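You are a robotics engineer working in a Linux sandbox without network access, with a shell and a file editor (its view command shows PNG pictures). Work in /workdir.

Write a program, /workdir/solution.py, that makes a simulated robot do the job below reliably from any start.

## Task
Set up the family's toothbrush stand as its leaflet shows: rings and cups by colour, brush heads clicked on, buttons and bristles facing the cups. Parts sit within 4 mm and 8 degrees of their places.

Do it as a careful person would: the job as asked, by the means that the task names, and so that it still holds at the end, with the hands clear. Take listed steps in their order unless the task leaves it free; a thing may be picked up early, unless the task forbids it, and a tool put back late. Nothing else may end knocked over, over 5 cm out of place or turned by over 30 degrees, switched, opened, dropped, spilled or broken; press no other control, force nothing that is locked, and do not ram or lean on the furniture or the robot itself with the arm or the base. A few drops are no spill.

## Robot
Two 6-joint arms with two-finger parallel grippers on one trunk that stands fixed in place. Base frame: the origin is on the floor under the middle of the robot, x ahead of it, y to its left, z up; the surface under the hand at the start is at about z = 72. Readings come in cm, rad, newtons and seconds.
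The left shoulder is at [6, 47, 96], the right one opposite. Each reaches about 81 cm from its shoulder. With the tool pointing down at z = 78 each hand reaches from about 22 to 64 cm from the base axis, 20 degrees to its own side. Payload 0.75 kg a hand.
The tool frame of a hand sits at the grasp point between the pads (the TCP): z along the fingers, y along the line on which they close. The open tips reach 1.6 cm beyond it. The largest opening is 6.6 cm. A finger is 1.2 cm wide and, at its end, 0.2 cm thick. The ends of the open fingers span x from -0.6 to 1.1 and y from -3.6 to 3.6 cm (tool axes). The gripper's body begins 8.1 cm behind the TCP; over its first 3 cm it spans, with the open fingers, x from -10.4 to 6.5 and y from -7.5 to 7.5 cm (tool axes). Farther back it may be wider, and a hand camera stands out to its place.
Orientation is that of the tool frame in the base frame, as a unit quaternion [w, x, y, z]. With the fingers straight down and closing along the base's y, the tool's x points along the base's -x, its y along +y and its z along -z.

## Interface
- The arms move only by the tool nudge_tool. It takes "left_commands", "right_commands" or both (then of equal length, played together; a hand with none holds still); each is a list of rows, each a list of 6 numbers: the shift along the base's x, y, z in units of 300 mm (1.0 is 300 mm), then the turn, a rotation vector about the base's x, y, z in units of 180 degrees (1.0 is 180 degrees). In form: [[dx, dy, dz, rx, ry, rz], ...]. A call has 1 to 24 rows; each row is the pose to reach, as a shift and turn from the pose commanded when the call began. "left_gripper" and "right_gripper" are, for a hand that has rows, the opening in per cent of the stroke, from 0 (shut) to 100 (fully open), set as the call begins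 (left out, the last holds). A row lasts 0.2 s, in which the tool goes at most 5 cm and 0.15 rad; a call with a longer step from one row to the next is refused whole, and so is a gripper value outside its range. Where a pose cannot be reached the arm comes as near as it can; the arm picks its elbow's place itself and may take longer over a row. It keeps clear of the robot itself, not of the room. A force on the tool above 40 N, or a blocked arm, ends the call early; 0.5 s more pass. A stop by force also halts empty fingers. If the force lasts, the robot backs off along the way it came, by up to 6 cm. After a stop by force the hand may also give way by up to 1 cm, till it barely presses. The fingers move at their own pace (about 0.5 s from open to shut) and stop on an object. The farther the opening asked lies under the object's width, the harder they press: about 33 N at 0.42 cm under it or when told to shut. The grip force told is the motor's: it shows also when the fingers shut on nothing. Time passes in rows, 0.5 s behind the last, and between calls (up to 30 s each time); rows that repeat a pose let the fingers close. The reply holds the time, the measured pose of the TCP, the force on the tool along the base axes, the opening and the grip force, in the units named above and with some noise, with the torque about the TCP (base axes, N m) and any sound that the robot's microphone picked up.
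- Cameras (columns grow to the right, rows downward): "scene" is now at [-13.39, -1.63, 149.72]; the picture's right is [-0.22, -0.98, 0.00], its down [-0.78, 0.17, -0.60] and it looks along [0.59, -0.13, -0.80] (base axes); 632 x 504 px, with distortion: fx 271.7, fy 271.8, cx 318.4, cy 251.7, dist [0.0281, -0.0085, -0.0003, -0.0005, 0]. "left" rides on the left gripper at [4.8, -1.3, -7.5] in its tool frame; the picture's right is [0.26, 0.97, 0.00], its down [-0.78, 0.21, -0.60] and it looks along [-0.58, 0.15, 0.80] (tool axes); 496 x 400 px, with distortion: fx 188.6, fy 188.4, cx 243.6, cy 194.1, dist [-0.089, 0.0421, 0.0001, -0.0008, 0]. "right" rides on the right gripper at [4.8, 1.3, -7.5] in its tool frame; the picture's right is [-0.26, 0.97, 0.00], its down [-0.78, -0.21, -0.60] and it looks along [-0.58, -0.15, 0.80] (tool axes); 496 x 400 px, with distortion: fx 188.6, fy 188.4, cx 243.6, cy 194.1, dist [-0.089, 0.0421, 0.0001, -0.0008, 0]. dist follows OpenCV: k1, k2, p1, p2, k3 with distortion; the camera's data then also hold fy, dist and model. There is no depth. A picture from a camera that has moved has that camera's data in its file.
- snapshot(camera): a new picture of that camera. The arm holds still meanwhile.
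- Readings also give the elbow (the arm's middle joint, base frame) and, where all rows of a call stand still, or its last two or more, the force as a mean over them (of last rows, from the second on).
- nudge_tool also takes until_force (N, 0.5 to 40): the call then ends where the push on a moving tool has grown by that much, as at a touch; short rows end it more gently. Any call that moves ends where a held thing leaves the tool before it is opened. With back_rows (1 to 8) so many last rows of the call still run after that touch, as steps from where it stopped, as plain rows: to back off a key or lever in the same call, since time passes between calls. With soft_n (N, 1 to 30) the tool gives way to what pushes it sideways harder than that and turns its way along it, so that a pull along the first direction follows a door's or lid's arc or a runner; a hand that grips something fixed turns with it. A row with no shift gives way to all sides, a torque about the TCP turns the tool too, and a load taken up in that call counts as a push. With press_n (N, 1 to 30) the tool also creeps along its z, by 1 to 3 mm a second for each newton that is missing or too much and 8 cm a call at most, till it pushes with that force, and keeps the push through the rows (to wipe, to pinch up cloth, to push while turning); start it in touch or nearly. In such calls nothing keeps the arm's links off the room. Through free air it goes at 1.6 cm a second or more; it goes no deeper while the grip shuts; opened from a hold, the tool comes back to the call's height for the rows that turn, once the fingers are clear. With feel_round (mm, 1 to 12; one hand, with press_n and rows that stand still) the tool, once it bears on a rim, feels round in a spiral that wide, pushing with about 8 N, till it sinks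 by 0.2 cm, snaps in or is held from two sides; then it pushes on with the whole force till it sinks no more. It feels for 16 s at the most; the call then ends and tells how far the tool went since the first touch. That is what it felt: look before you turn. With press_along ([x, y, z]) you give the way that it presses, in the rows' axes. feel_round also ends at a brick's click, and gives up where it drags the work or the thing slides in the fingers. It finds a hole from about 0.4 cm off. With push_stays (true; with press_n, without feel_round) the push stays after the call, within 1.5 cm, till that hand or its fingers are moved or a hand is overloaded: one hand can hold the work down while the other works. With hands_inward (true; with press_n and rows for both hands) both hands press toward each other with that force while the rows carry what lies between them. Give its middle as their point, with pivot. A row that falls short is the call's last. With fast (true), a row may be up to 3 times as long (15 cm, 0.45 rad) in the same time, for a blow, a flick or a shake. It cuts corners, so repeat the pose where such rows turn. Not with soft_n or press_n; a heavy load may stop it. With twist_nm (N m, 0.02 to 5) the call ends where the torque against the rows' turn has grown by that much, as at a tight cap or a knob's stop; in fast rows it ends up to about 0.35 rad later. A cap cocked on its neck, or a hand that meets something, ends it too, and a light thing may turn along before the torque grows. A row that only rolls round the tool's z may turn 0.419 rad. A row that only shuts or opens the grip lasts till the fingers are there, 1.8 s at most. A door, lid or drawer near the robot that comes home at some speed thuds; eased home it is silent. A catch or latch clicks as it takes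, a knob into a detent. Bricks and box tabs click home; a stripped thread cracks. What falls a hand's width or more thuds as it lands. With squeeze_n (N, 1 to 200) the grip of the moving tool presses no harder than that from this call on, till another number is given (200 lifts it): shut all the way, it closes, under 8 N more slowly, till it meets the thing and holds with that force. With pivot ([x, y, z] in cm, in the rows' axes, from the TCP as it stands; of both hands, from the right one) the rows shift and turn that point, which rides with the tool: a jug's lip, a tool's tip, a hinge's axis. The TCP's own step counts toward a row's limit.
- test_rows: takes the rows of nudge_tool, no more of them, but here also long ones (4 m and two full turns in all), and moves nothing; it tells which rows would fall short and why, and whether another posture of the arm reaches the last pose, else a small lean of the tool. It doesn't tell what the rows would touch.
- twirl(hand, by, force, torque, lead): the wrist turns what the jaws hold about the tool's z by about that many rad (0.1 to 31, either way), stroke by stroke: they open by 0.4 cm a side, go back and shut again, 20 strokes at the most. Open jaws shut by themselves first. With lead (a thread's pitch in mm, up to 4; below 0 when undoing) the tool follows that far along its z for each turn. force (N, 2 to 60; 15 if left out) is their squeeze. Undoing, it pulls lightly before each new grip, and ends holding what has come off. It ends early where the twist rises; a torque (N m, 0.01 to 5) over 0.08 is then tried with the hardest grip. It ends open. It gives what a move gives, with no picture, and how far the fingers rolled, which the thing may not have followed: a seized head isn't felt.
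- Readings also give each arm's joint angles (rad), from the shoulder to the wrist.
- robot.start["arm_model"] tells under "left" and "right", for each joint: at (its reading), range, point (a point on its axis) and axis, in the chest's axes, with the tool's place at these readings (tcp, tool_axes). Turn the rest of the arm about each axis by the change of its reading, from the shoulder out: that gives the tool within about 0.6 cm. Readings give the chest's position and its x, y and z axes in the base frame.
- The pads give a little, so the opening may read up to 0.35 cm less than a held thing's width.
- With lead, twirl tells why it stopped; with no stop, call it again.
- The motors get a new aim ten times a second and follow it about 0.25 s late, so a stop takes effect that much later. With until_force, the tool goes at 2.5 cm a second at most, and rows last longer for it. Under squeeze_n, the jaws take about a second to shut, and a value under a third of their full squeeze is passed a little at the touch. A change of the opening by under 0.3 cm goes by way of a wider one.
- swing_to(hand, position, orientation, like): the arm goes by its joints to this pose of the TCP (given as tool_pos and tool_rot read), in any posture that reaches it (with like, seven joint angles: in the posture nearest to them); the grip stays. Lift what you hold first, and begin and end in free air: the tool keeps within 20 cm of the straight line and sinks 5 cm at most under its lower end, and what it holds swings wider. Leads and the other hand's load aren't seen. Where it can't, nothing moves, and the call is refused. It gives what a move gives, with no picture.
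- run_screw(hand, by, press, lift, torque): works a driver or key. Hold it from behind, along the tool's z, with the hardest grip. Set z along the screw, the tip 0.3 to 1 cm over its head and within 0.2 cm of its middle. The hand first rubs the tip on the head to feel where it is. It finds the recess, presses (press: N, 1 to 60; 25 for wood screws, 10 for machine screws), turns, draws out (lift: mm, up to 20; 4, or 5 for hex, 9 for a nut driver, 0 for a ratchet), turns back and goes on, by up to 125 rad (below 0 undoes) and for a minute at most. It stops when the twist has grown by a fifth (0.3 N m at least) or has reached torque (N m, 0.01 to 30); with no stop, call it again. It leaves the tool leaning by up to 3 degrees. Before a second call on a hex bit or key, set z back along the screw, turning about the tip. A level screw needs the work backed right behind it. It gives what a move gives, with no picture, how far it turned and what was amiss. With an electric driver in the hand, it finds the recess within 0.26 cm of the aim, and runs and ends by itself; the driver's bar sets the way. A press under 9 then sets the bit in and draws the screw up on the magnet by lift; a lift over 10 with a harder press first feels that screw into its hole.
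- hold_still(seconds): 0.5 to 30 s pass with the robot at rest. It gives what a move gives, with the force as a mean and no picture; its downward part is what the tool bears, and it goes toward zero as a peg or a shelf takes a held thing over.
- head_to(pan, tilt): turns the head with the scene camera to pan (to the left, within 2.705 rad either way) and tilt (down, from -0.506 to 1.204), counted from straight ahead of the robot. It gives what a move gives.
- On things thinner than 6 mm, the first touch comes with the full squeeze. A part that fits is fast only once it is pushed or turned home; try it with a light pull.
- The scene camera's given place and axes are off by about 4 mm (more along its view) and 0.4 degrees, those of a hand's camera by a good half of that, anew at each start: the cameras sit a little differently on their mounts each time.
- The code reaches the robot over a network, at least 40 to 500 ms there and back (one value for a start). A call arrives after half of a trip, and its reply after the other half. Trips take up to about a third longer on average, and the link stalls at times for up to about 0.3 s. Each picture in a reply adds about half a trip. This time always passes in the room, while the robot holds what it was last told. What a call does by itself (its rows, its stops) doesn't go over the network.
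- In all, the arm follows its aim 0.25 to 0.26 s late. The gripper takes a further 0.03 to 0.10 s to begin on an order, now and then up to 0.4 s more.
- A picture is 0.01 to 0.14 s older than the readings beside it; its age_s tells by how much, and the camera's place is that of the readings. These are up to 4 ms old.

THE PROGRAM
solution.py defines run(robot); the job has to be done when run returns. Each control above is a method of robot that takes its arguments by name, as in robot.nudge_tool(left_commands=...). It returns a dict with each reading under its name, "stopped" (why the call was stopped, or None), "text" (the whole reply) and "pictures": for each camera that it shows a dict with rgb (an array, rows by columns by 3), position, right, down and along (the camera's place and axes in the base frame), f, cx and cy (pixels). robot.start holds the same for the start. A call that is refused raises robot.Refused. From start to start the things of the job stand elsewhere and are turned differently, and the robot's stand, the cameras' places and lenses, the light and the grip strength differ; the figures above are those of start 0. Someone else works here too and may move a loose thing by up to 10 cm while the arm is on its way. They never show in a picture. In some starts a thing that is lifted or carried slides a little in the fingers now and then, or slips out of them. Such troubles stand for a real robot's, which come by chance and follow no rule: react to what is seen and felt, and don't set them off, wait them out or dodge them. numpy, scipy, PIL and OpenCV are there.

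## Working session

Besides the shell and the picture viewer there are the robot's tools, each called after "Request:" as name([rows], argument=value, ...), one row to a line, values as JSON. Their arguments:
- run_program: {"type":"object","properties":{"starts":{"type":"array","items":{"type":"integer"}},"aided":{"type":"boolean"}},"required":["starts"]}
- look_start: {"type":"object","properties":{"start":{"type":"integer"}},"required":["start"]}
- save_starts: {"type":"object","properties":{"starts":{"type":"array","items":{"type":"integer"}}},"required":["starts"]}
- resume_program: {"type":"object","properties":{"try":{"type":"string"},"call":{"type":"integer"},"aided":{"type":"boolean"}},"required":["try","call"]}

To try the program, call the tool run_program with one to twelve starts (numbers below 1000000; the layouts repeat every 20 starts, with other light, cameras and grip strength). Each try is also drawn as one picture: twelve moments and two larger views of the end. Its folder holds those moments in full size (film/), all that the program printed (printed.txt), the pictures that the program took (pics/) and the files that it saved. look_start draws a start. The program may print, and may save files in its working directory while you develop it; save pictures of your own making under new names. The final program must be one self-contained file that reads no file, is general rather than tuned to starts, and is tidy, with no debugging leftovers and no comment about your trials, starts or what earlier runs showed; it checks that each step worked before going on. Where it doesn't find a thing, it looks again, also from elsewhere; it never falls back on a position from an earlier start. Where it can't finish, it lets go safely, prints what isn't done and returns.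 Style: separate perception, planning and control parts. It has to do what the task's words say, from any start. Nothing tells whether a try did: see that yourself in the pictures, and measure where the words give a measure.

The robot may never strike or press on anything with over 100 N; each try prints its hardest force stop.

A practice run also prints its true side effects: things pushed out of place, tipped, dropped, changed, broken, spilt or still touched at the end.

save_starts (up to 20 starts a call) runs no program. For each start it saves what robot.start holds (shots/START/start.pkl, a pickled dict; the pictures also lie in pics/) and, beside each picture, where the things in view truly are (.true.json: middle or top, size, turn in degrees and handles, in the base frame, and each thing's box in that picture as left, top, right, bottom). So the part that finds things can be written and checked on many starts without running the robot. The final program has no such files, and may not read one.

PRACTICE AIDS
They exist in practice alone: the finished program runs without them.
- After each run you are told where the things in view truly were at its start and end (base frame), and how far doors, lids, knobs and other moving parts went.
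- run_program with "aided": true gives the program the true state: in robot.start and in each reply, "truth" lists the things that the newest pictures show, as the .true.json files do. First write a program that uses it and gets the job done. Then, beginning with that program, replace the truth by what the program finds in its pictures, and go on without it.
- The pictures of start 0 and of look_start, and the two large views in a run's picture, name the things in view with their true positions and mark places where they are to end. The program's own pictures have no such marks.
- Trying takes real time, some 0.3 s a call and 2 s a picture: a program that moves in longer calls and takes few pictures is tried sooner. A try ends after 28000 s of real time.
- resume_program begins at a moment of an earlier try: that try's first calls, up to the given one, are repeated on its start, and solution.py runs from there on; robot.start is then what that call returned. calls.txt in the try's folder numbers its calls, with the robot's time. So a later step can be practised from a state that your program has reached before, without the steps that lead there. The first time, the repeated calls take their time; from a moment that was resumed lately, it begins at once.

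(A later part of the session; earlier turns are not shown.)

```bash
cd /workdir && cat src/f_plan.py
```

```text
# ======================================================================================
# Planning
# ======================================================================================

# heights: where on its axis a part is held, best first.  bites: how far along the fingers that point lies.
# spare: how much wider than the part the fingers open.  depth: how far it goes into or onto its place.
Grip = namedtuple("Grip", "heights bites spare squeeze depth symmetry")
GRIPS = {HANDLE: Grip((6.0, 4.5, 10.2), (0.3, 0.9), 2.4, 200, 1.7, 360),
         RING: Grip((0.9, 0.5), (1.1,), 1.8, 200, 2.65, 10),
         HEAD: Grip((1.9, 2.6), (0.5, 1.15), 2.4, 200, 0.8, 360),
         TUBE: Grip((4.5, 3.4), (0.3, 0.9), 2.6, 18, 1.7, 180),
         CUP: Grip((6.3, 4.5), (0.3,), 1.2, 18, 0.6, 10)}
LIFT, OPEN = 3.4, 1.2
# The robot's platform, with the berth that the arms give it: the height of its top, and balls along its front edge.
PLATFORM_TOP = 83.0
PLATFORM_EDGE = np.array([(16.5, y, z, 3.3) for y in range(-36, 37, 2) for z in (80, 77)])
Misfit = namedtuple("Misfit", "aside above lean turned")
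Access = namedtuple("Access", "cost grasp away opening")
Transfer = namedtuple("Transfer", "cost arm part goal pick place final")


def misfit(shape, pose, goal):
    """How far a part is from a goal: aside, above, leaning, and turned as far as its symmetry lets that show."""
    offset, period = pose[:3, 3] - goal[:3, 3], rad(GRIPS[shape].symmetry)
    turned = (yaw_of(inverse(goal) @ pose) + period / 2) % period - period / 2 if period > 1 else 0.0
    return Misfit(np.linalg.norm(offset[:2]), offset[2], np.arccos(np.clip(pose[:3, 2] @ goal[:3, 2], -1, 1)), turned)


def sits(shape, pose, goal, slack=1.0):
    """Whether a part is in its place and wants a small turn at the most."""
    limits = np.array([0.35, 0.6 if shape is HEAD else 0.35, rad(12 if shape in (RING, HEAD) else 5), rad(45)])
    return (np.abs(misfit(shape, pose, goal)) < slack * limits).all()


def tool_for(arm, goal, near):
    """The tool pose that has the held part at the goal, turned as near to the tool pose near as symmetry allows."""
    now = near @ arm.in_hand
    yaw = yaw_of(inverse(goal) @ now) - misfit(arm.part.shape, now, goal).turned
    return goal @ upright((0, 0, 0), yaw) @ inverse(arm.in_hand)


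def width_at(shape, grasp):
    """How wide a part is between the fingers of a grasp."""
    depth, width, _ = shape.section_at(apply(grasp, (0.3, 0, 0.6))[2])
    return 2 * np.hypot(depth * grasp[0, 1], width * grasp[1, 1])


@cache
def grasps_of(shape):
    """Tool poses in a part's frame, what each costs, and its kind: grasps that the part's symmetry makes alike.

    A head may roll as it is gripped, and is best held where the hand's camera faces its bristles.
    """
    grip, poses, costs, kinds = GRIPS[shape], [], [], {}
    options = itertools.product(enumerate(grip.heights), enumerate(grip.bites), (0, 15, 25, 35, 42, 50, 58, 66, 75, 90, 105, 120),
                                (0, 180), range(0, 360, 10))
    for (high, height), (deep, bite), tilt, roll, heading in options:
        poses.append(make_pose(UP * height, hand_turn(rad(heading), rad(tilt), rad(roll))) @ make_pose((-0.3, 0, -bite)))
        askew = min((abs(heading - 180) + roll) / 35, 1) ** 2 * (shape is HEAD)
        costs.append(high + 1.5 * deep + ((tilt - 38) / 22) ** 2 + roll / 90 + 4 * askew)
        kinds.setdefault((height, bite, tilt, roll, heading % grip.symmetry), []).append(len(poses) - 1)
    return np.array(poses), np.array(costs), np.array(list(kinds.values()))


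def grasps_like(shape, grasp):
    """One grasp and those that the part's symmetry makes alike, in the same form."""
    poses = np.array([upright((0, 0, 0), rad(yaw)) @ grasp for yaw in range(0, 360, GRIPS[shape].symmetry)])
    return poses, np.zeros(len(poses)), np.arange(len(poses))[None]


def arm_balls(chain, q):
    _, points, _ = chain.frames(q)
    centres = np.vstack([np.linspace(chain.shoulder, points[2], 6), np.linspace(points[2], points[4], 8)[1:]])
    return np.c_[centres, np.full(len(centres), 4.0)]


class Space:
    """What one arm has to keep clear of, as balls."""

    def __init__(self, world, arm, other=None, without=()):
        self.world, self.arm, self.chain = world, arm, arm.chain
        points = np.vstack([part.cloud for part in world.known(arm.part, *without)] + [world.clutter])
        self.balls, self.edge = np.vstack([np.c_[points, np.full(len(points), 0.45)], PLATFORM_EDGE]), world.tray_edge()
        if other:
            self.avoid(np.vstack([Hand(other.tool, other.opening).balls(), arm_balls(other.chain, other.joints)]))

    def avoid(self, balls):
        self.balls = np.vstack([self.balls, balls + [0, 0, 0, 1.5]])

    def apart_from(self, pose, shape):
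        """The same space without the top of the handle that a ring or a head at this pose sits on."""
        space = copy.copy(self)
        if shape in (RING, HEAD):
            space.balls = self.balls[np.linalg.norm((self.balls[:, :3] - pose[:3, 3]) / [1.6, 1.6, 3.2], axis=1) > 1]
        return space

    def headroom(self, hand):
        """The room under the hand; the fingertips may come much nearer to the ground than the rest."""
        below = np.where(hand.corners[:, 0] < PLATFORM_EDGE[0, 0], PLATFORM_TOP, self.world.ground(hand.corners, 0.3))
        above = hand.corners[:, 2] - below
        room = np.where(apply(hand.back, hand.corners)[:, 2] > 0, 6 * above - 0.3, above - 0.3).min()
        near = self.edge[np.linalg.norm(self.edge[:, :3] - hand.tool[:3, 3], axis=1) < 5]
        return min(room, 2.5 * (hand.distance(near[:, :3]) - near[:, 3]).min() - 0.2) if len(near) else room

    def gap(self, q, opening, load=None, target=None):
        """The room round the arm, up to 2 cm.  load: a shape and its pose in the hand.  target: points between the fingers."""
        hand = Hand(self.chain.forward(q), opening)
        gaps = [2.0, self.headroom(hand)]
        local = apply(hand.back, self.balls[:, :3])
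        near = (np.abs(local - [-3, 0, -7.2]) - [9.5, 7.5, 8.8]).max(axis=1) < self.balls[:, 3] + 2
        if near.any():
            gaps.append((hand.distance(self.balls[near, :3]) - self.balls[near, 3]).min())
        if target is not None:
            gaps.append((hand.distance(target).min() - 0.15) * 4)
        if load and min(gaps) > 0:
            shape, pose = load[0], hand.tool @ load[1]
            near = np.linalg.norm(self.balls[:, :3] - apply(pose, shape.middle), axis=1) < shape.extent + self.balls[:, 3] + 2
            if near.any():
                gaps.append((shape.distance(apply(inverse(pose), self.balls[near, :3])) - self.balls[near, 3]).min())
            cloud = apply(pose, shape.cloud)
            gaps.append((cloud[:, 2] - self.world.ground(cloud, 1.0)).min() - 0.3)
        links = arm_balls(self.chain, q)[6:]
        high = self.balls[self.balls[:, 2] + self.balls[:, 3] > links[:, 2].min() - 6]
        if len(high) and min(gaps) > 0:
            gaps.append((cdist(links[:, :3], high[:, :3]) - links[:, 3:] - high[:, 3]).min())
        return min(gaps)

    def line_gap(self, tool, shift, opening, target=None):
        """The least room on a straight way from a tool pose."""
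        least = 2.0
        for share in np.linspace(1, 0, int(np.linalg.norm(shift) / 1.2) + 2)[:-1]:
            q = self.chain.solve(shifted(tool, shift * share))
            least = min(least, self.gap(q, opening, target=target) if self.chain.strain(q) < np.inf else -1)
            if least < 0:
                break
        return least

    def access(self, shape, pose, grasp):
        """How the hand gets to a grasp on a part at pose, or away from it; None if it can't."""
        tool, target, width = pose @ grasp, apply(pose, shape.cloud), width_at(shape, grasp)
        if Hand(tool, width).distance(target).min() < -0.22:
            return None
        q, best = self.chain.solve(tool), None
        opening = min(STROKE, width + GRIPS[shape].spare)
        if self.gap(q, width + 1.0) > self.gap(q, opening) + 0.15 < 0.9:
            opening = min(opening, width + 1.0)
        room = self.gap(q, opening, target=target)
        if room > 0:
            room = min(room, self.line_gap(tool, UP * LIFT, width))
        back = -tool[:3, 2]
        for extra, way in ((0, back), (0.2, UP), (0.3, unit(back * [1, 1, 0] + UP * 0.3))) if room > 0 else ():
            away = way * (3.5 + 1.1 * shape.radius)
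            least = min(room, self.line_gap(tool, away, opening, target))
            if least > 0 and self.gap(self.chain.solve(shifted(tool, away)), opening, target=target) > 0.5:
                cost = extra + 3 * max(1 - least, 0) ** 2
                best = best if best and best.cost <= cost else Access(cost, grasp, away, opening)
                if least == room:
                    break
        return best

    def raised(self, q, level):
        """The joint angles with the tool lifted to a level, and drawn in as far as that needs."""
        tool = self.chain.forward(q)
        inward = unit((self.chain.shoulder - tool[:3, 3]) * [1, 1, 0])
        tries = self.chain.solve(np.array([shifted(tool, UP * max(level - tool[2, 3], 0) + inward * d) for d in range(0, 16, 2)]))
        good = tries[self.chain.strain(tries) < np.inf]
        return good[0] if len(good) else q

    def over(self, q):
        """The joint angles with the tool in the open above all that may stand loose on the table."""
        lifted = (self.raised(q, self.world.stand[2, 3] + level) for level in (15, 19, 23))
        return next((high for high in lifted if self.gap(high, STROKE) > OPEN), q)

    def way_out(self, q, opening, load):
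        """Joint angles from q along the roomiest straight line into the open; None if there is none."""
        tool, gap = self.chain.forward(q), self.gap(q, opening, load)
        if gap >= OPEN:
            return [q]
        best, merit = None, min(gap, 0.1) - 0.4
        ways = unit(np.array([way for way in itertools.product((0, -1, 1), repeat=3) if any(way)]))
        for way in np.vstack([UP, ways @ tool[:3, :3].T, ways]):
            path, least = [q], np.inf
            for reach in np.arange(0.7, 14, 0.7):
                path.append(self.chain.solve(shifted(tool, way * reach)))
                if not np.abs(path[-1] - path[-2]).max() < 0.2 or self.chain.leeway(path[-1]) < min(0.05, self.chain.leeway(q)):
                    break
                gap = self.gap(path[-1], opening, load)
                least = min(least, gap - 0.04 * reach)
                if least <= merit:
                    break
                if gap >= OPEN:
                    best, merit = path, least
                    break
        return best

    def route(self, goal, opening, load=None):
        """The way to the goal as stretches of joint waypoints, each with its pace; None if none is found."""
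        chain = self.chain
        outward, inward = (self.way_out(q, opening, load) for q in (self.arm.joints, goal))
        if not outward or not inward or self.gap(goal, opening, load) < -0.3:
            return None
        start, end = outward[-1], inward[-1]
        levels = min(chain.forward(q)[2, 3] for q in (start, end)) + np.array([3, 6, 9, 12, 15, 19, 24])

        @cache
        def clear(a, b, room):
            count = int((np.abs(np.subtract(a, b)) * [60, 60, 45, 20, 22, 12]).sum() / 1.5) + 2
            return all(self.gap(q, opening, load) > room for q in np.random.default_rng(0).permutation(np.linspace(a, b, count)))

        def ways():
            yield OPEN - 0.2, []
            for room, level in itertools.product((OPEN - 0.2, 0.6), levels):
                yield room, [self.raised(start, level), self.raised(end, level)]
            chance = np.random.default_rng(1)
            for _ in range(300):
                first, last = (self.raised(q + chance.normal(size=6) * chance.choice([0, 0.1]), chance.choice(levels)) for q in (start, end))
                middle = self.raised((first + last) / 2 + chance.normal(size=6) * 0.2, chance.choice(levels))
                if max(chain.strain(q) for q in (first, middle, last)) < np.inf:
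                    yield 0.6, [first, middle, last]

        for room, way in ways():
            legs = list(itertools.pairwise(tuple(q) for q in [start] + way + [end]))
            if all(clear(a, b, room) for a, b in legs):
                legs = [([np.array(b)], 1.8 if load else 2.4) for a, b in legs if np.abs(np.subtract(a, b)).max() > 1e-3]
                return [leg for leg in [(outward[1:], 1.0)] + legs + [(inward[-2::-1], 1.0)] if leg[0]]
        return None


class Site:
    """The grasps that one arm has on a part at one pose, worked out as they are asked for."""

    def __init__(self, space, shape, pose, grasps, misses=()):
        self.space, self.shape, self.pose, self.known = space.apart_from(pose, shape), shape, pose, {}
        self.grasps, costs, self.kinds = grasps
        tools, chain = pose @ self.grasps, space.chain
        strain = np.maximum(*(chain.strain(chain.solve(shifted(tools, UP * z))) for z in (0, LIFT + 1.5)))
        slant = np.abs(tools[:, 2, 1])
        self.costs = np.where((slant < 0.4) & (tools[:, 2, 2] < -0.05), strain + costs / 2 + 30 * slant ** 2, np.inf)
        for miss in misses:
            if np.linalg.norm(miss[:3, 3] - apply(pose, shape.middle)) < shape.extent + 1.5:
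                self.costs += 5 * np.exp(-((tools - miss)[:, :3, :3] ** 2).sum(axis=(1, 2)) / 0.6)
        self.bounds = self.costs[self.kinds].min(axis=1)

    def best(self, kind):
            best = None
            for i in sorted(self.kinds[kind], key=lambda i: self.costs[i]):
                if self.costs[i] >= (best.cost - 0.1 if best else np.inf):
                    break
                access = self.space.access(self.shape, self.pose, self.grasps[i])
                if access and (not best or access.cost + self.costs[i] < best.cost):
                    best = access._replace(cost=access.cost + self.costs[i])
            self.known[kind] = best
        return self.known[kind]


class Planner:
    """Plans how to take one part nearer to its place."""

    def __init__(self, world, arms, part, without=()):
        self.world, self.part, self.shape = world, part, part.shape
        self.spaces = [Space(world, arm, without=[part, *without]) for arm in arms]
        self.here = self.sites(part.pose)

    def sites(self, pose):
        return [Site(space, self.shape, pose, grasps_of(self.shape), self.part.misses) for space in self.spaces]

    def link(self, starts, ends, final=False):
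        """The cheapest transfer by one arm between two poses, or None."""
        best = None
        options = [(bound, i, kind) for i in range(len(starts))
                   for kind, bound in enumerate(starts[i].bounds + ends[i].bounds) if bound < np.inf]
        for bound, i, kind in sorted(options):
            if best and bound > best.cost - 0.2:
                break
            pick = starts[i].best(kind)
            place = pick and ends[i].best(kind)
            if place and (not best or pick.cost + place.cost < best.cost):
                best = Transfer(pick.cost + place.cost, starts[i].space.arm, self.part, ends[i].pose, pick, place, final)
        return best

    def spots(self, toward, room, count=10):
        """Free places on the tray, roomy ones on the way to a point first."""
        world, half = self.world, self.world.tray_size
        grid = apply(world.tray, [(x, y, 0) for x in np.arange(-half[0], half[0]) for y in np.arange(-half[1], half[1])])
        grid = grid[(world.inside_tray(grid) > room + 0.8) & ~world.on_stand(grid, room + 1.5)]
        free = cdist(grid[:, :2], np.vstack([self.spaces[0].balls[:, :3], world.pins])[:, :2]).min(axis=1) - room
        cost = 0.1 * np.linalg.norm(grid - toward, axis=1) + 0.04 * np.linalg.norm(grid - self.part.middle, axis=1) - np.minimum(free, 4.5)
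        cost[free < 1.0] = np.inf
        for _ in range(count):
            if len(cost) and cost.min() < np.inf:
                spot = grid[cost.argmin()]
                cost[np.linalg.norm(grid - spot, axis=1) < 4] = np.inf
                yield spot

    def standing(self, goal):
        """Poses in which the part may be stood on the tray, turned as nearly as at its goal as can be."""
        spots = list(self.spots(goal[:3, 3], self.shape.radius))
        for yaw in sorted(range(-180, 180, 40), key=abs) if GRIPS[self.shape].symmetry > 10 else [0]:
            for spot in spots[:10 if abs(yaw) < 30 else 4]:
                yield upright(spot, yaw_of(goal) + rad(yaw))

    def lying(self, goal):
        """Poses in which the part may be laid on the tray, as it lies now but turned about the vertical."""
        for spot in self.spots(goal[:3, 3], self.shape.extent, 4):
            for yaw in (45, -45, 90, -90, 135, -135, 180, 0):
                yield shifted(resting(self.shape, rotation(UP * rad(yaw)) @ self.part.pose[:3, :3]), spot)

    def direct(self, goal):
        return self.link(self.here, self.sites(goal), final=True)

    def staged(self, goal):
        """A transfer to a pose on the tray from which the goal is easier to reach."""
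        there, best, fallback, found = self.sites(goal), None, None, 0
        for pose in self.standing(goal):
            sites = self.sites(pose)
            first = self.link(self.here, sites)
            second = first and self.link(sites, there)
            fallback = fallback or first
            if second:
                found += 1
                best = min(best or first._replace(cost=np.inf), first._replace(cost=first.cost + second.cost), key=lambda t: t.cost)
                if found == 3:
                    break
        return best or fallback and fallback._replace(cost=fallback.cost + 30)

    def relaid(self, goal):
        """A transfer that lays a lying part so that it can be stood up next."""
        for pose in self.lying(goal):
            sites = self.sites(pose)
            first = self.link(self.here, sites)
            if first and any(self.link(sites, self.sites(up)) for up in itertools.islice(self.standing(goal), 3)):
                return first._replace(cost=first.cost + 40)
        return None

    def roundabout(self, goal):
        return self.staged(goal) or (self.relaid(goal) if lean_of(self.part.pose) > 1 else None)

    def aside(self, goal, point):
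        """A transfer to a pose on the tray that is well away from a point."""
        poses = (pose for pose in self.standing(shifted(goal, 2 * (self.world.tray[:3, 3] - point)))
                 if np.linalg.norm(pose[:2, 3] - point[:2]) > 12)
        return next(filter(None, (self.link(self.here, self.sites(pose)) for pose in poses)), None)

    def onward(self, goal, final):
        """Where the first arm can put the part as it now holds it: at the goal, or else anywhere on the tray."""
        space = self.spaces[0]
        grasps = grasps_like(self.shape, inverse(space.arm.in_hand))
        for pose in itertools.chain([goal] * final, self.standing(goal), self.lying(goal) if self.shape is not RING else ()):
            place = Site(space, self.shape, pose, grasps).best(0)
            if place:
                return Transfer(place.cost, space.arm, self.part, pose, None, place, pose is goal)
        return None


def candidates(world, shape, place):
    """The parts that may go to a place, the fittest first: of like parts, those further left go further left."""
    loose = sorted((p for p in world.known() if p.shape is shape and not p.seated and (p.colour == "pale" or p.place == place)),
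                   key=lambda p: -p.middle[1])
    rank = sum(not world.seated(shape, i) for i in range(place))
    return sorted(loose, key=lambda p: -1 if p.place == place else abs(loose.index(p) - rank))


def plan_step(world, arms, parts, goal):
    """The next move toward having one of the parts, the fittest first, at the goal; None if there is none."""
    planners, plans = [], []
    for rank, part in enumerate(parts):
        planners.append(Planner(world, arms, part))
        plan = planners[-1].direct(goal)
        plans += [plan._replace(cost=plan.cost + 2 * rank)] if plan else []
        if any(plan.cost < 2 * rank + 4 for plan in plans):
            break
    if all(plan.cost > 9 and plan.part.shape is not HEAD for plan in plans):
        plans += filter(None, [planners[0].roundabout(goal)])
    return min(plans, key=lambda plan: plan.cost) if plans else plan_clearing(world, arms, parts[0], goal)


def plan_clearing(world, arms, part, goal):
    """A move that takes aside a loose part that keeps the hands from this one or from its goal."""
    ends = np.array([part.middle, goal[:3, 3]])
    for other in sorted(world.known(part), key=lambda p: cdist([p.middle], ends).min()):
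        if not other.seated and cdist([other.middle], ends).min() < 14:
            planner = Planner(world, arms, part, [other])
            plan = (planner.direct(goal) or planner.roundabout(goal)) and Planner(world, arms, other).aside(goal, part.middle)
            if plan:
                return plan
    return None


def plan_views(space, focus, bearings, points, screens, distances):
    """Joint angles from which an arm's camera sees the points, best first.  bearings: pairs of azimuth and cost."""
    seat, options = space.arm.eye.seat, []
    for (azimuth, cost), distance, elevation in itertools.product(bearings, distances, (15, 27, 40)):
        eye = focus + distance * (rotation(UP * azimuth) @ [np.cos(rad(elevation)), 0, np.sin(rad(elevation))])
        axes = hand_turn(azimuth + np.pi, rad(76 - elevation))
        options.append((cost + distance / 6 + ((elevation - 25) / 20) ** 2, make_pose(eye - axes @ seat[:3, 3], axes), eye))
    joints = space.chain.solve(np.array([tool for _, tool, _ in options]))
    costs = space.chain.strain(joints) / 3 + [cost for cost, _, _ in options]
    good = []
    for i in np.argsort(costs)[:np.isfinite(costs).sum()]:
        if len(good) < 15 and space.gap(joints[i], STROKE) > OPEN:
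            hidden = np.any([screen.hides(points, options[i][2]) for screen in screens], axis=0)
            good.append((costs[i] + 6 * hidden.mean(), i))
    return [(cost, joints[i]) for cost, i in sorted(good)[:3]]


def plan_watch(world, arm, other, goal):
    """The other arm's space, and where its camera sees from the side how the part that this arm holds meets its place."""
    part, space = arm.part, Space(world, other, arm)
    space.avoid(np.c_[part.cloud, np.zeros(len(part.cloud))][::8])
    space.avoid(Hand(tool_for(arm, goal, arm.tool), STROKE).balls())
    focus = goal[:3, 3] + UP * GRIPS[part.shape].depth
    toward = apply(arm.tool, arm.eye.seat[:3, 3]) - focus
    bearings = [(np.arctan2(toward[1], toward[0]) + turn, 4 * (1 - abs(np.sin(turn)))) for turn in rad(np.arange(-150, 151, 15))]
    points = np.vstack([circle(focus + UP * z, part.shape.radius, 8)[0] for z in (0.1, 1.2)])
    screens = [Hand(arm.tool, arm.opening)] + world.known(part, world.bearer(part))
    return space, plan_views(space, focus, bearings, points, screens, (14, 17, 21, 26, 33))


def plan_front_view(world, arm, parts, front, side):
    """Where an arm's camera sees parts whose fronts have this bearing, from a little to one side."""
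    points = np.array([apply(part.pose, (part.shape.mark or part.shape).middle) for part in parts])
    bearings = [(front + side * rad(12 + off), (off / 10) ** 2) for off in (0, -8, 8, 16, -16, 24, -24)]
    distances = np.array([14, 17, 21, 26]) + 0.2 * np.ptp(points[:, 2])
    return plan_views(Space(world, arm), points.mean(axis=0), bearings, points, world.known(*parts), distances)
```

```bash
cd /workdir && cat src/d_fit.py src/e_find.py
```

```text
# ======================================================================================
# Perception: fitting a shape's edges to pictures
# ======================================================================================

def freedom(shift, turn, axes=np.eye(3)):
    """The expected shifts and turns along and about three axes, as columns of six numbers."""
    columns = np.kron(np.eye(2), axes) * np.r_[np.broadcast_to(shift, 3), np.broadcast_to(turn, 3)]
    return columns[:, np.abs(columns).sum(axis=0) > 0]


class Traces:
    """The picture edges found across each edge point of a shape, in one view."""

    STEP = 0.5

    def __init__(self, view, shape, pose, pivot, columns, reach, screens):
        points, tangents = shape.edges(apply(inverse(pose), view.position))
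        points, tangents = apply(pose, points), tangents @ pose[:3, :3].T
        seen = view.sees(points, screens)
        points, tangents = points[seen], tangents[seen]
        self.view, self.count, self.pixels = view, len(points), view.project(points)
        if self.count < 6:
            return
        along = unit(view.project(points + 0.01 * tangents) - self.pixels)
        self.normals = along[:, ::-1] * [1, -1]
        slope = np.stack([((view.project(points + 0.01 * axis) - self.pixels) * self.normals).sum(axis=1) / 0.01
                          for axis in np.eye(3)], -1)
        spoke = points - pose[:3, 3]
        spoke -= 0.9 * np.outer(spoke @ pose[:3, 2] - getattr(shape, "height", 0) / 2, pose[:3, 2])
        outward = np.sign((slope * spoke).sum(axis=1))
        self.rows = np.c_[slope, np.cross(points - pivot, slope)] @ columns
        self.nuisance = np.c_[slope * view.doubt, outward * 0.2]
        reach = np.clip(reach * np.median(np.linalg.norm(self.rows, axis=1)), 2, 40)
        self.offsets = np.arange(-int(reach / self.STEP) - 1, int(reach / self.STEP) + 2) * self.STEP
        spots = self.pixels[:, None] + self.normals[:, None] * self.offsets[:, None]
        gx, gy = (sample(g, spots, cv2.INTER_CUBIC) for g in view.gradients)
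        across = np.linalg.norm(gx * self.normals[:, :1, None] + gy * self.normals[:, 1:, None], axis=2)
        slant = np.linalg.norm(gx * along[:, :1, None] + gy * along[:, 1:, None], axis=2)
        left, mid, right = across[:, :-2], across[:, 1:-1], across[:, 2:]
        peak = (mid >= left) & (mid > right) & view.shows(spots[:, 1:-1])
        clean = np.maximum(mid - 1.2 * slant[:, 1:-1] - 1.5, 0) * peak
        self.strength = clean / (clean + 5)
        self.places = self.offsets[1:-1] + self.STEP * (right - left) / np.maximum(2 * (2 * mid - left - right), 1e-6) * peak

    def table(self, width):
        """For each point and each offset, how well a picture edge lies there."""
        table = self.strength.copy()
        for k in range(1, min(int(2.5 * width / self.STEP) + 1, table.shape[1])):
            fall = np.exp(-0.5 * (k * self.STEP / width) ** 2)
            table[:, k:] = np.maximum(table[:, k:], self.strength[:, :-k] * fall)
            table[:, :-k] = np.maximum(table[:, :-k], self.strength[:, k:] * fall)
        return np.pad(table, ((0, 0), (1, 1)))

    def score(self, table, trials):
        index = np.clip(np.rint((trials @ self.rows.T - self.offsets[0]) / self.STEP), 0, table.shape[1] - 1)
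        return table[np.arange(self.count), index.astype(int)].sum(axis=1)

    def nearest(self, expected, width):
        """The edge that best answers each point: its offset and its weight."""
        merit = self.strength * np.exp(-0.5 * ((self.places - expected[:, None]) / width) ** 2)
        best = (np.arange(self.count), merit.argmax(axis=1))
        return self.places[best], merit[best]


class Fit:
    """Moves a shape, within its freedom, till its edges lie on those in the views.

    support tells how well they then do, and mark how well the shape's front was seen.
    """

    def __init__(self, shape, pose, views, columns, pivot=None, screens=(), search=True):
        self.pose, self.support, self.count, self.slips, self.mark = pose, 0.0, 0, {}, 0.0
        self.covariance = columns @ columns.T
        pivot = apply(pose, shape.middle) if pivot is None else np.asarray(pivot)
        value = np.zeros(columns.shape[1])
        for reach in ((2.5, 0.6) if search else ()) + (0, 0, 0):
            traces = [Traces(v, shape, self.pose, pivot + columns[:3] @ value, columns, reach, screens) for v in views]
            self.traces = [t for t in traces if t.count >= 6]
            if not self.traces:
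                self.pose, self.support, self.count, self.slips = pose, 0.0, 0, {}
                return
            value = value + (self.search(value, reach / 2.5) if reach else self.settle(value))
            move = columns @ value
            self.pose = make_pose(pivot + move[:3], rotation(move[3:])) @ make_pose(-pivot) @ pose
        self.covariance = columns @ np.linalg.inv(self.hessian) @ columns.T

    @property
    def spread(self):
        return np.sqrt(np.linalg.eigvalsh(self.covariance[:3, :3])[-1])

    @property
    def merit(self):
        return self.support + 0.2 * self.mark

    def aligned(self, view):
        """The view, shifted so that the shape lies just where the view shows it."""
        return view.moved(-self.slips[view], 0.02) if view in self.slips else view

    def search(self, value, size):
        """Random trials round the best few so far, in ever closer rounds."""
        chance = np.random.default_rng(0)
        best = np.zeros((1, len(value)))
        scale = np.median(np.concatenate([np.linalg.norm(t.rows, axis=1) for t in self.traces]))
        sway = np.sqrt(np.mean(np.vstack([t.rows for t in self.traces]) ** 2, axis=0))
        for share in (1.2, 0.4, 0.2, 0.1, 0.05):
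            width = float(np.clip(0.2 * share * size * scale, 0.6, 2.0))
            steps = np.minimum(size, share * size * scale / np.maximum(sway, 1e-6)) if share < 1 else share * size
            trials = np.repeat(best, 500 // len(best) * (3 if share > 1 else 1), axis=0)
            trials = np.vstack([best, trials + chance.normal(size=trials.shape) * steps])
            merit = sum(t.score(t.table(width), trials) for t in self.traces) / sum(t.count for t in self.traces)
            merit -= 0.008 * ((trials + value) ** 2).sum(axis=1)
            best = trials[np.argsort(-merit)[:12]]
        return best[0]

    def settle(self, value):
        """Weighted least squares; each view may be off as a whole by its doubt."""
        step, slips = np.zeros(len(value)), [np.zeros(4) for _ in self.traces]
        for width in (1.3, 0.9, 0.7):
            hessian, gradient, parts, self.merits = np.eye(len(value)), -value.copy(), [], []
            for trace, slip in zip(self.traces, slips):
                place, weight = trace.nearest(trace.rows @ step + trace.nuisance @ slip, width)
                self.merits.append(weight)
                weight = weight / 0.6 ** 2
                own = np.linalg.inv(np.eye(4) + trace.nuisance.T @ (trace.nuisance * weight[:, None]))
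                shared = trace.rows.T @ (trace.nuisance * weight[:, None])
                pull = trace.nuisance.T @ (place * weight)
                hessian += trace.rows.T @ (trace.rows * weight[:, None]) - shared @ own @ shared.T
                gradient += trace.rows.T @ (place * weight) - shared @ own @ pull
                parts.append((own, shared, pull))
            step = np.linalg.solve(hessian, gradient)
            slips = [own @ (pull - shared.T @ step) for own, shared, pull in parts]
        self.hessian, self.count = hessian, sum(t.count for t in self.traces)
        self.support = float(np.concatenate(self.merits).mean())
        self.slips = {t.view: slip[:3] * t.view.doubt for t, slip in zip(self.traces, slips)}
        return step


def patient_fit(shape, pose, views, columns, **options):
    """A fit within the expected freedom or, where that does poorly, within a much wider one."""
    fit = Fit(shape, pose, views, columns, **options)
    wide = Fit(shape, pose, views, 3 * columns, **options) if fit.support < 0.45 else fit
    return wide if wide.support > fit.support + 0.05 else fit


def bearing_of(view, pose):
    """How far to the side of a part's front a camera is."""
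    eye = apply(inverse(pose), view.position)
    return np.arctan2(eye[1], eye[0])


def turn_to_mark(shape, pose, views, screens=(), reach=np.pi, slide=0.0):
    """Turns a pose about its axis till the shape's mark lies as in the views; also gives how well it does.

    The mark may lie up to slide along the axis.  The views that face it tell the turn most finely, and count most.
    """
    mark, patches, slides = shape.mark, [], np.arange(-slide, slide + 0.01, 0.08)
    for view in views:
        eye = apply(inverse(pose), view.position)
        pixel = np.linalg.norm(eye - mark.middle) / view.focal
        step = np.clip(0.65 * pixel, 0.05, 0.1)
        across, upward = (step * np.arange(-int(half / step), int(half / step) + 1) for half in mark.window[:2])
        side = unit(np.cross(UP, eye - mark.middle))
        rise = np.cross(unit(eye - mark.middle), side)
        points = mark.middle + across[:, None] * side + upward[:, None, None] * rise + np.cross(side, UP) * mark.window[2]
        seen = view.sees(apply(pose, points).reshape(-1, 3), screens).reshape(points.shape[:2])
        if seen.mean() > 0.5:
            tone = np.clip(mark.tone(sample(view.balanced, view.project(apply(pose, points)))), 0, 1)
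            rolls = np.rint(slides * rise[2] / step).astype(int)
            weights, tones = (np.array([np.roll(x, -k, axis=0) for k in rolls]) for x in (seen * (step / (pixel + 0.05)) ** 2, tone))
            patches.append((eye, points, tones, weights, 0.6 * pixel / step))

    def merits(angle, shares):
        turn, shared, own = rotation(UP * angle), 0 * slides, 1e-9
        for (eye, points, tones, weights, blur), share in zip(patches, shares):
            paint = cv2.GaussianBlur(mark.seen(eye @ turn, points @ turn).astype(np.float32), (0, 0), blur)
            shared = shared + share * (2 * paint * tones * weights).sum(axis=(1, 2))
            own = own + share * ((paint ** 2 + tones ** 2) * weights).sum(axis=(1, 2))
        return shared / own

    coarse = max(np.arange(-reach, reach + 0.01, rad(10)), key=lambda angle: merits(angle, np.ones(len(patches))).max())
    facing = [np.exp(-(wrap(np.arctan2(eye[1], eye[0]) - coarse) / rad(30)) ** 2) + 0.02 for eye, *_ in patches]
    angles = coarse + rad(np.arange(-16, 17, 2))
    best = max(np.transpose([merits(angle, facing) for angle in angles]), key=np.max)
    weights = np.maximum(best - best.max() + 0.02, 0)
    return pose @ upright((0, 0, 0), angles @ weights / weights.sum()), best.max()


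# ======================================================================================
# Perception: finding the stand and the parts
# ======================================================================================

def balance_colours(views):
    """Sets each eye's gain so that the tray's grey mat looks the same to all."""
    middle = np.array([(x, y, 72.5) for x in range(32, 52) for y in range(-18, 19)], float)
    for eye in {view.eye for view in views}:
        rgb = np.vstack([sample(v.rgb, v.project(middle[v.sees(middle)])) for v in views if v.eye is eye]).astype(float)
        grey = rgb[(rgb[:, 0] < 1.08 * rgb[:, 2]) & (np.ptp(rgb, axis=1) < 0.25 * rgb[:, 1]) & (rgb[:, 1] > 55)]
        if len(grey) > 50:
            darker = grey[grey[:, 1] < 1.25 * np.percentile(grey[:, 1], 35)]
            eye.gain = np.array([108, 113, 118]) / darker[:, 1].mean() / np.median(darker / darker[:, 1:2], axis=0)


def resting(shape, turn):
    """The pose in which a shape, turned about so, rests on the level z = 0 with its middle over the origin."""
    across = np.cross(UP, turn[:, 2])
    turns = [rotation(across * pitch) @ turn for pitch in rad(np.arange(-8, 9))]
    turn = min(turns, key=lambda t: t[2] @ shape.middle - (shape.cloud @ t[2]).min())
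    return make_pose(np.r_[-turn[:2] @ shape.middle, -(shape.cloud @ turn[2]).min()], turn)


def contrast(within, round_about):
    return within / within.sum() - round_about / round_about.sum()


class Votes:
    """For each cell of a grid over the table, the share of the views that see each tint there."""

    CELL = 0.45

    def __init__(self, views, floor, layers):
        """floor gives the height of the lowest layer at the grid's points."""
        x, y = np.meshgrid(np.arange(18, 82, self.CELL), np.arange(-58, 54, self.CELL), indexing="ij")
        self.base = np.stack([x, y, 0 * x], -1)
        self.base[..., 2] = floor(self.base)
        self.cells = self.base + UP * self.CELL * np.arange(layers)[:, None, None, None]
        counts = np.zeros((len(TINTS),) + self.cells.shape[:3], np.uint8)
        for view in views:
            tints = np.array([view.tints_at(layer) for layer in self.cells])
            for index, count in enumerate(counts):
                count += tints == index
        self.seen = len(views) - counts[0]
        self.shares = {name: count / (self.seen + np.float32(0.7)) for name, count in zip(TINTS, counts)}

    def match(self, tint, kernel):
        return sum(cv2.filter2D(layer, -1, weights, borderType=cv2.BORDER_CONSTANT)
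                   for layer, weights in zip(self.shares[tint], kernel) if weights.any())

    def offsets(self, reach, layers):
        steps = np.arange(-int(reach / self.CELL), int(reach / self.CELL) + 1) * self.CELL
        z, x, y = np.meshgrid(np.arange(layers) * self.CELL, steps, steps, indexing="ij")
        return np.stack([x, y, z], -1)

    def candidates(self, shape, tint, poses, count):
        """The best places for a shape that is of the tint within and of other tints round about."""
        scores = []
        for pose in poses:
            local = apply(inverse(pose), self.offsets(shape.extent + 1.5, len(self.cells)) + UP * self.CELL)
            distance = shape.distance(local)
            within = (distance < 0.02) & (local[..., 2] > shape.plain[0]) & (local[..., 2] < shape.plain[1])
            round_about = (distance > 0.45) & (distance < 1.2)
            if shape is RING and pose[2, 2] > 0.9:
                within &= distance > -0.6
                round_about[2:] = False
            scores.append(self.match(tint, contrast(within, round_about)))
        best, which = np.max(scores, axis=0), np.argmax(scores, axis=0)
        peaks = np.argwhere(best >= cv2.dilate(best, np.ones((7, 7))))
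        peaks = sorted(map(tuple, peaks), key=lambda cell: -best[cell])[:count]
        return [(best[cell], shifted(poses[which[cell]], self.base[cell] - UP * self.CELL)) for cell in peaks]

    def forget(self, part):
        near = np.linalg.norm(self.base[..., :2] - part.middle[:2], axis=-1) < part.shape.extent + 1
        cells = np.zeros(self.seen.shape, bool)
        cells[:, near] = part.distance(self.cells[:, near]) < 0.6
        self.shares[part.colour][cells] = 0

    def clutter(self, world):
        """Points on what else stands about: holders on the tray, cloths beside it and the leaflet behind it."""
        inside, local = world.inside_tray(self.base), apply(inverse(world.stand), self.base)
        holders = (self.shares["wood"][1] > 0.5) & (inside > 1.2) & ~world.on_stand(self.base, 1.0)
        cloths = (sum(self.shares[tint][2] for tint in COLOURS) > 0.72) & (inside < -1)
        leaflet = (self.shares["pale"][1] > 0.7) & (inside < -2) & (local[..., 0] > 5) & (np.abs(local[..., 1]) < 20)
        for part in world.known():
            cloths &= part.distance(self.cells[2]) > 2
            leaflet &= part.distance(self.cells[1]) > 1.5
        leaflet = cv2.morphologyEx(leaflet.astype(np.uint8), cv2.MORPH_OPEN, np.ones((1, 9))) > 0
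        leaflet &= ~np.roll(leaflet, 1, axis=0)
        lean = UP + 0.2 * world.stand[:3, 0]
        points = np.vstack([self.cells[1][holders], self.cells[5][cloths]] + [self.base[leaflet] + lean * z for z in range(22)])
        return points[np.unique(np.floor(points / 0.9), axis=0, return_index=True)[1]]


def find_stand(world, views):
    """Finds the stand by its rows of coloured labels and socket rims, and then the tray's outline."""
    votes = Votes(views, lambda points: 71.0, 15)
    x, y, _ = np.moveaxis(votes.offsets(3.5, 1)[0], -1, 0)
    label, rim, marks = np.maximum(np.abs(x) - 0.6, np.abs(y) - 2.2), np.abs(np.hypot(x, y) - 1.77) - 0.2, []
    for colour, place in zip(COLOURS, STAND.PLACES):
        for edge, ahead, lift in ((label, STAND.LABELS, 0), (rim, 0, 2)):
            kernel = contrast(edge < 0, (edge > 0.4) & (edge < 1))
            answer = [cv2.filter2D(layer, -1, kernel) for layer in votes.shares[colour][lift:lift + 13]]
            marks.append((np.array([ahead, place, 0]), np.sqrt(np.maximum(answer, 0))))
    best = (0, None)
    for yaw in rad(np.arange(-36, 37, 2)):
        score = np.mean([np.roll(answer, np.rint(-rotation(UP * yaw) @ spot / votes.CELL).astype(int)[:2], axis=(1, 2))
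                         for spot, answer in marks], axis=0)
        cell = np.unravel_index(score.argmax(), score.shape)
        if score[cell] > best[0]:
            best = score[cell], upright(votes.cells[cell] - UP * STAND.DECK, yaw)
    fit = Fit(STAND, best[1], views, freedom(0.3, (0, 0, 0.025))) if best[0] > 0.2 else None
    print("stand", best[0], fit and fit.support)  #DBG
    if not fit or fit.support < 0.3:
        raise Trouble("the stand wasn't found")
    world.stand = fit.pose
    votes = Votes(views, lambda points: world.stand[2, 3] + STAND.TRAY, 1)
    mat = (votes.shares["mat"][0] > 0.3) | world.on_stand(votes.base)
    mat = cv2.morphologyEx(mat.astype(np.uint8), cv2.MORPH_OPEN, np.ones((5, 5)))
    _, regions, sizes, _ = cv2.connectedComponentsWithStats(mat)
    local = apply(inverse(world.stand), votes.base[regions == 1 + sizes[1:, cv2.CC_STAT_AREA].argmax()])
    low, high = np.percentile(local, [0.3, 99.7], axis=0)
    world.tray, world.tray_size = world.stand @ make_pose((low + high) / 2), (high - low)[:2] / 2 + 1.15


def best_views(views, pose, shape, screens, count=7):
    points = apply(pose, shape.cloud[::max(1, len(shape.cloud) // 20)])
    worth = [v.sees(points, screens).mean() * v.focal / np.linalg.norm(v.position - points.mean(axis=0)) for v in views]
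    return [views[i] for i in np.argsort(worth)[::-1][:count] if worth[i] > 0]


def screens_near(world, pose, *but):
    return [world] + [p for p in world.known(*but) if np.linalg.norm((p.middle - pose[:3, 3])[:2]) < 16]


def find_front(fit, shape, views, screens, **options):
    """Turns a fit to the shape's mark, if the views show it."""
    if shape.mark and fit.count:
        turned, fit.mark = turn_to_mark(shape, fit.pose, [fit.aligned(view) for view in views], screens, **options)
        if fit.mark > 0.3:
            fit.pose = turned
    return fit


def perches(world, shape, pose):
    """Other poses that a part found about at pose may have: at the tray's edge, a ring may lean on it or lie beside it."""
    middle = apply(pose, shape.middle)
    if shape is RING and abs(world.inside_tray(middle)) < 2:
        local = apply(inverse(world.tray), middle)
        axis = np.argmax(np.abs(local[:2]) - world.tray_size)
        hinge = np.cross(UP, world.tray[:3, axis]) * np.sign(local[axis])
        for level, lean in ((STAND.TRAY, 0), (STAND.TABLE, 0), (STAND.TABLE, rad(27)), (STAND.TABLE, rad(42))):
            height = world.stand[2, 3] + level + shape.radius * np.sin(lean) + shape.middle[2] * np.cos(lean)
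            yield make_pose((*middle[:2], height), rotation(hinge * lean)) @ make_pose(-shape.middle)


def play_of(world, part, pose, doubt, front):
    """The freedom of a part that rests about at pose."""
    shape = part.shape
    level = lean_of(pose) < 0.06 and (part.seated or not world.on_stand(pose[:3, 3], shape.radius))
    if shape is RING:
        level &= abs(world.inside_tray(pose[:3, 3])) > 1.5
        return freedom((doubt, doubt, 0.06 if level else 0.5 * doubt), np.array([1, 1, 0]) * (0.01 if level else 0.4 * doubt), pose[:3, :3])
    if level:
        return freedom((doubt, doubt, 0.06), (0.008, 0.008, 0.8 * doubt * (shape is TUBE and front)))
    return freedom(doubt, 0.3 * doubt * np.array([1, 1, 2 * (shape is TUBE and front)]), pose[:3, :3])


def locate(world, part, pose, views, doubt=0.3, front=True):
    """Fits a part that rests about at pose."""
    shape, screens = part.shape, screens_near(world, pose, part)
    views = best_views(views, pose, shape, screens)
    fits = [Fit(shape, start, views, play_of(world, part, start, doubt, front), screens=screens)
            for start in (pose, *perches(world, shape, pose))]
    fit = max(fits, key=lambda fit: fit.support + 0.03 * (fit is fits[0] and part.pose is pose))
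    return find_front(fit, shape, views, screens) if front else fit


def locate_held(world, part, tool, gripped, views):
    """Fits a part between the fingers, where it may have slid down or swung about their axis since it was gripped."""
    across, both = tool[:3, 1], len(views) > 1
    upward = unit(UP - across * across[2])
    columns = freedom((0.18 if both else 0.08, 0.08, 0.35), (0.012, 0.12 if both else 0.04, 0.012),
                      np.c_[np.cross(across, upward), across, upward])
    if part.shape is TUBE and both:
        columns = np.c_[columns, np.r_[0, 0, 0, 0.1 * part.pose[:3, 2]]]
    options = dict(pivot=apply(tool, (0.3, 0, 0.6)), screens=screens_near(world, part.pose, part))
    first = patient_fit(part.shape, tool @ gripped, views, columns, **options)
    last = Fit(part.shape, part.pose, views, columns, **options)
    return last if last.support > first.support + 0.04 else first


def locate_goal(world, part, views):
    """Where the part's place is by these views, and the views aligned on what bears it."""
    handle, goal = world.bearer(part), world.goal(part)
    if handle:
        fit = Fit(HANDLE, handle.pose, views, freedom(0.25, (0.008, 0.008, 0)), screens=screens_near(world, goal, handle))
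    else:
        fit = Fit(STAND, world.stand, views, freedom(0.25, (0, 0, 0.006)), pivot=goal[:3, 3], screens=screens_near(world, goal))
    print("   goal fit %.2f n %d spread %.2f" % (fit.support, fit.count, fit.spread), (world.goal(part, bearer=fit.pose) - goal)[:3, 3].round(2), [s.round(2) for s in fit.slips.values()])  #DBG
    if fit.support < 0.25:
        return goal, views
    return world.goal(part, bearer=fit.pose), [fit.aligned(view) for view in views]


def locate_seated(world, part, views):
    """Fits a part that should sit in its place; its pose is told as it lies to what bears it."""
    goal, views = locate_goal(world, part, [view.moved(np.zeros(3), 0.2) for view in views])
    screens = screens_near(world, goal, part)
    lean = {RING: 0.1, HEAD: 0.015 if part.clicked else 0.05}.get(part.shape, 0.02)
    columns = freedom(0.2, (lean, lean, 0.1 * (part.shape is TUBE)))
    fit = patient_fit(part.shape, upright(goal[:3, 3], yaw_of(part.pose)), views, columns, screens=screens)
    find_front(fit, part.shape, views, screens, slide=0.48 if part.shape is HEAD else 0.08)
    fit.pose = shifted(fit.pose, (world.goal(part) - goal)[:3, 3])
    return fit


def presence(world, part, view):
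    """The share of a part's outline that a view shows in the part's tint; None if the view can't tell."""
    shape = part.shape
    cloud = shape.cloud[(shape.cloud[:, 2] >= shape.plain[0]) & (shape.cloud[:, 2] <= min(shape.plain[1], SHOULDER))]
    points = apply(part.pose, cloud[::max(1, len(cloud) // 60)])
    seen = view.sees(points, [world] + world.known(part))
    if seen.mean() < 0.6 or np.linalg.norm(view.position - part.middle) > view.focal * shape.radius / (6 if view.eye.chain else 1.8):
        return None
    tinted = cv2.dilate((view.tints == TINTS.index(part.colour)).astype(np.uint8), np.ones((3, 3)))
    return sample(tinted, view.project(points[seen]), cv2.INTER_NEAREST).mean()


def gone(world, parts, views):
    """Those of the parts that these views should show and don't."""
    shares = {part: [share for view in views if (share := presence(world, part, view)) is not None] for part in parts}
    if any(s and min(s) < 0.5 for s in shares.values()): print("   presence", " ".join("%s%s:%s" % (p.shape.kind[:2], p.colour[0].upper() * (p.colour != "pale"), "/".join("%.0f" % (x * 10) for x in s)) for p, s in shares.items() if s and min(s) < 0.5))  #DBG
    return [part for part, seen in shares.items() if seen and max(seen) < 0.25]


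def standing_poses(shape):
    return [upright((0, 0, 0), rad(yaw)) for yaw in (range(0, 180, 20) if shape is TUBE else [0])]


def lying_poses(shape):
    return [resting(shape, rotation(UP * rad(yaw)) @ rotation([0, np.pi / 2, 0])) for yaw in range(0, 360, 15)]


def apart(world, part, pose):
    """Whether no other part is known to be where this one would be."""
    return all(other.distance(apply(pose, part.shape.middle)) > 0 for other in world.known(part) if other is not world.bearer(part))


def weigh(world, part, score, pose, views):
    """How likely a part is about at a pose for which the colours give this score, and its fitted pose."""
    if score < 0.15:
        return 0, None
    fit = locate(world, part, pose, views)
    print("  cand", part, "%.2f sup %.2f mark %.2f n %d lean %.0f" % (score, fit.support, fit.mark, fit.count, np.degrees(lean_of(fit.pose))), fit.pose[:3, 3].round(1))  #DBG
    if fit.support < 0.3 or not apart(world, part, fit.pose):
        return 0, None
    return fit.merit + score / 2 - 0.2 * world.on_stand(pose[:3, 3]), fit.pose


def find_standing(world, part, votes, views):
    """The pose of a part that plainly stands on the tray or the table, or None."""
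    options = votes.candidates(part.shape, part.colour, standing_poses(part.shape), 6)
    fits = (weigh(world, part, score, pose, views) for score, pose in options if not world.on_stand(pose[:3, 3]))
    return next((pose for likelihood, pose in fits if likelihood > 0.65), None)


def find_anyhow(world, part, votes, views):
    """The likeliest pose of a part that may stand, lie or have dropped into its place, or None."""
    options = (votes.candidates(part.shape, part.colour, standing_poses(part.shape), 4)
               + votes.candidates(part.shape, part.colour, lying_poses(part.shape), 10))
    if world.has_place(part.shape, part.place):
        options.append((0.55, world.goal(part)))
    likelihood, pose = max((weigh(world, part, *option, views) for option in options), key=lambda fit: fit[0])
    return pose if likelihood > 0.52 else None


def find_parts(world, views):
    """Finds each loose part anew where it was or else anywhere, and notes what else is about."""
    for part in world.known():
        if not part.seated:
            fit = locate(world, part, part.pose, views)
            part.pose, part.faint = (fit.pose, part.faint) if fit.merit > 0.42 else (None, False)
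    votes = Votes(views, lambda points: world.ground(points) + Votes.CELL, 34)
    for part in world.known():
        votes.forget(part)
    for find, shape in itertools.product((find_standing, find_anyhow), (CUP, TUBE, HANDLE, HEAD, RING)):
        for part in world.parts:
            if part.shape is shape and part.pose is None:
                part.pose = find(world, part, votes, views)
                if part.pose is not None:
                    votes.forget(part)
    world.clutter = votes.clutter(world)
```

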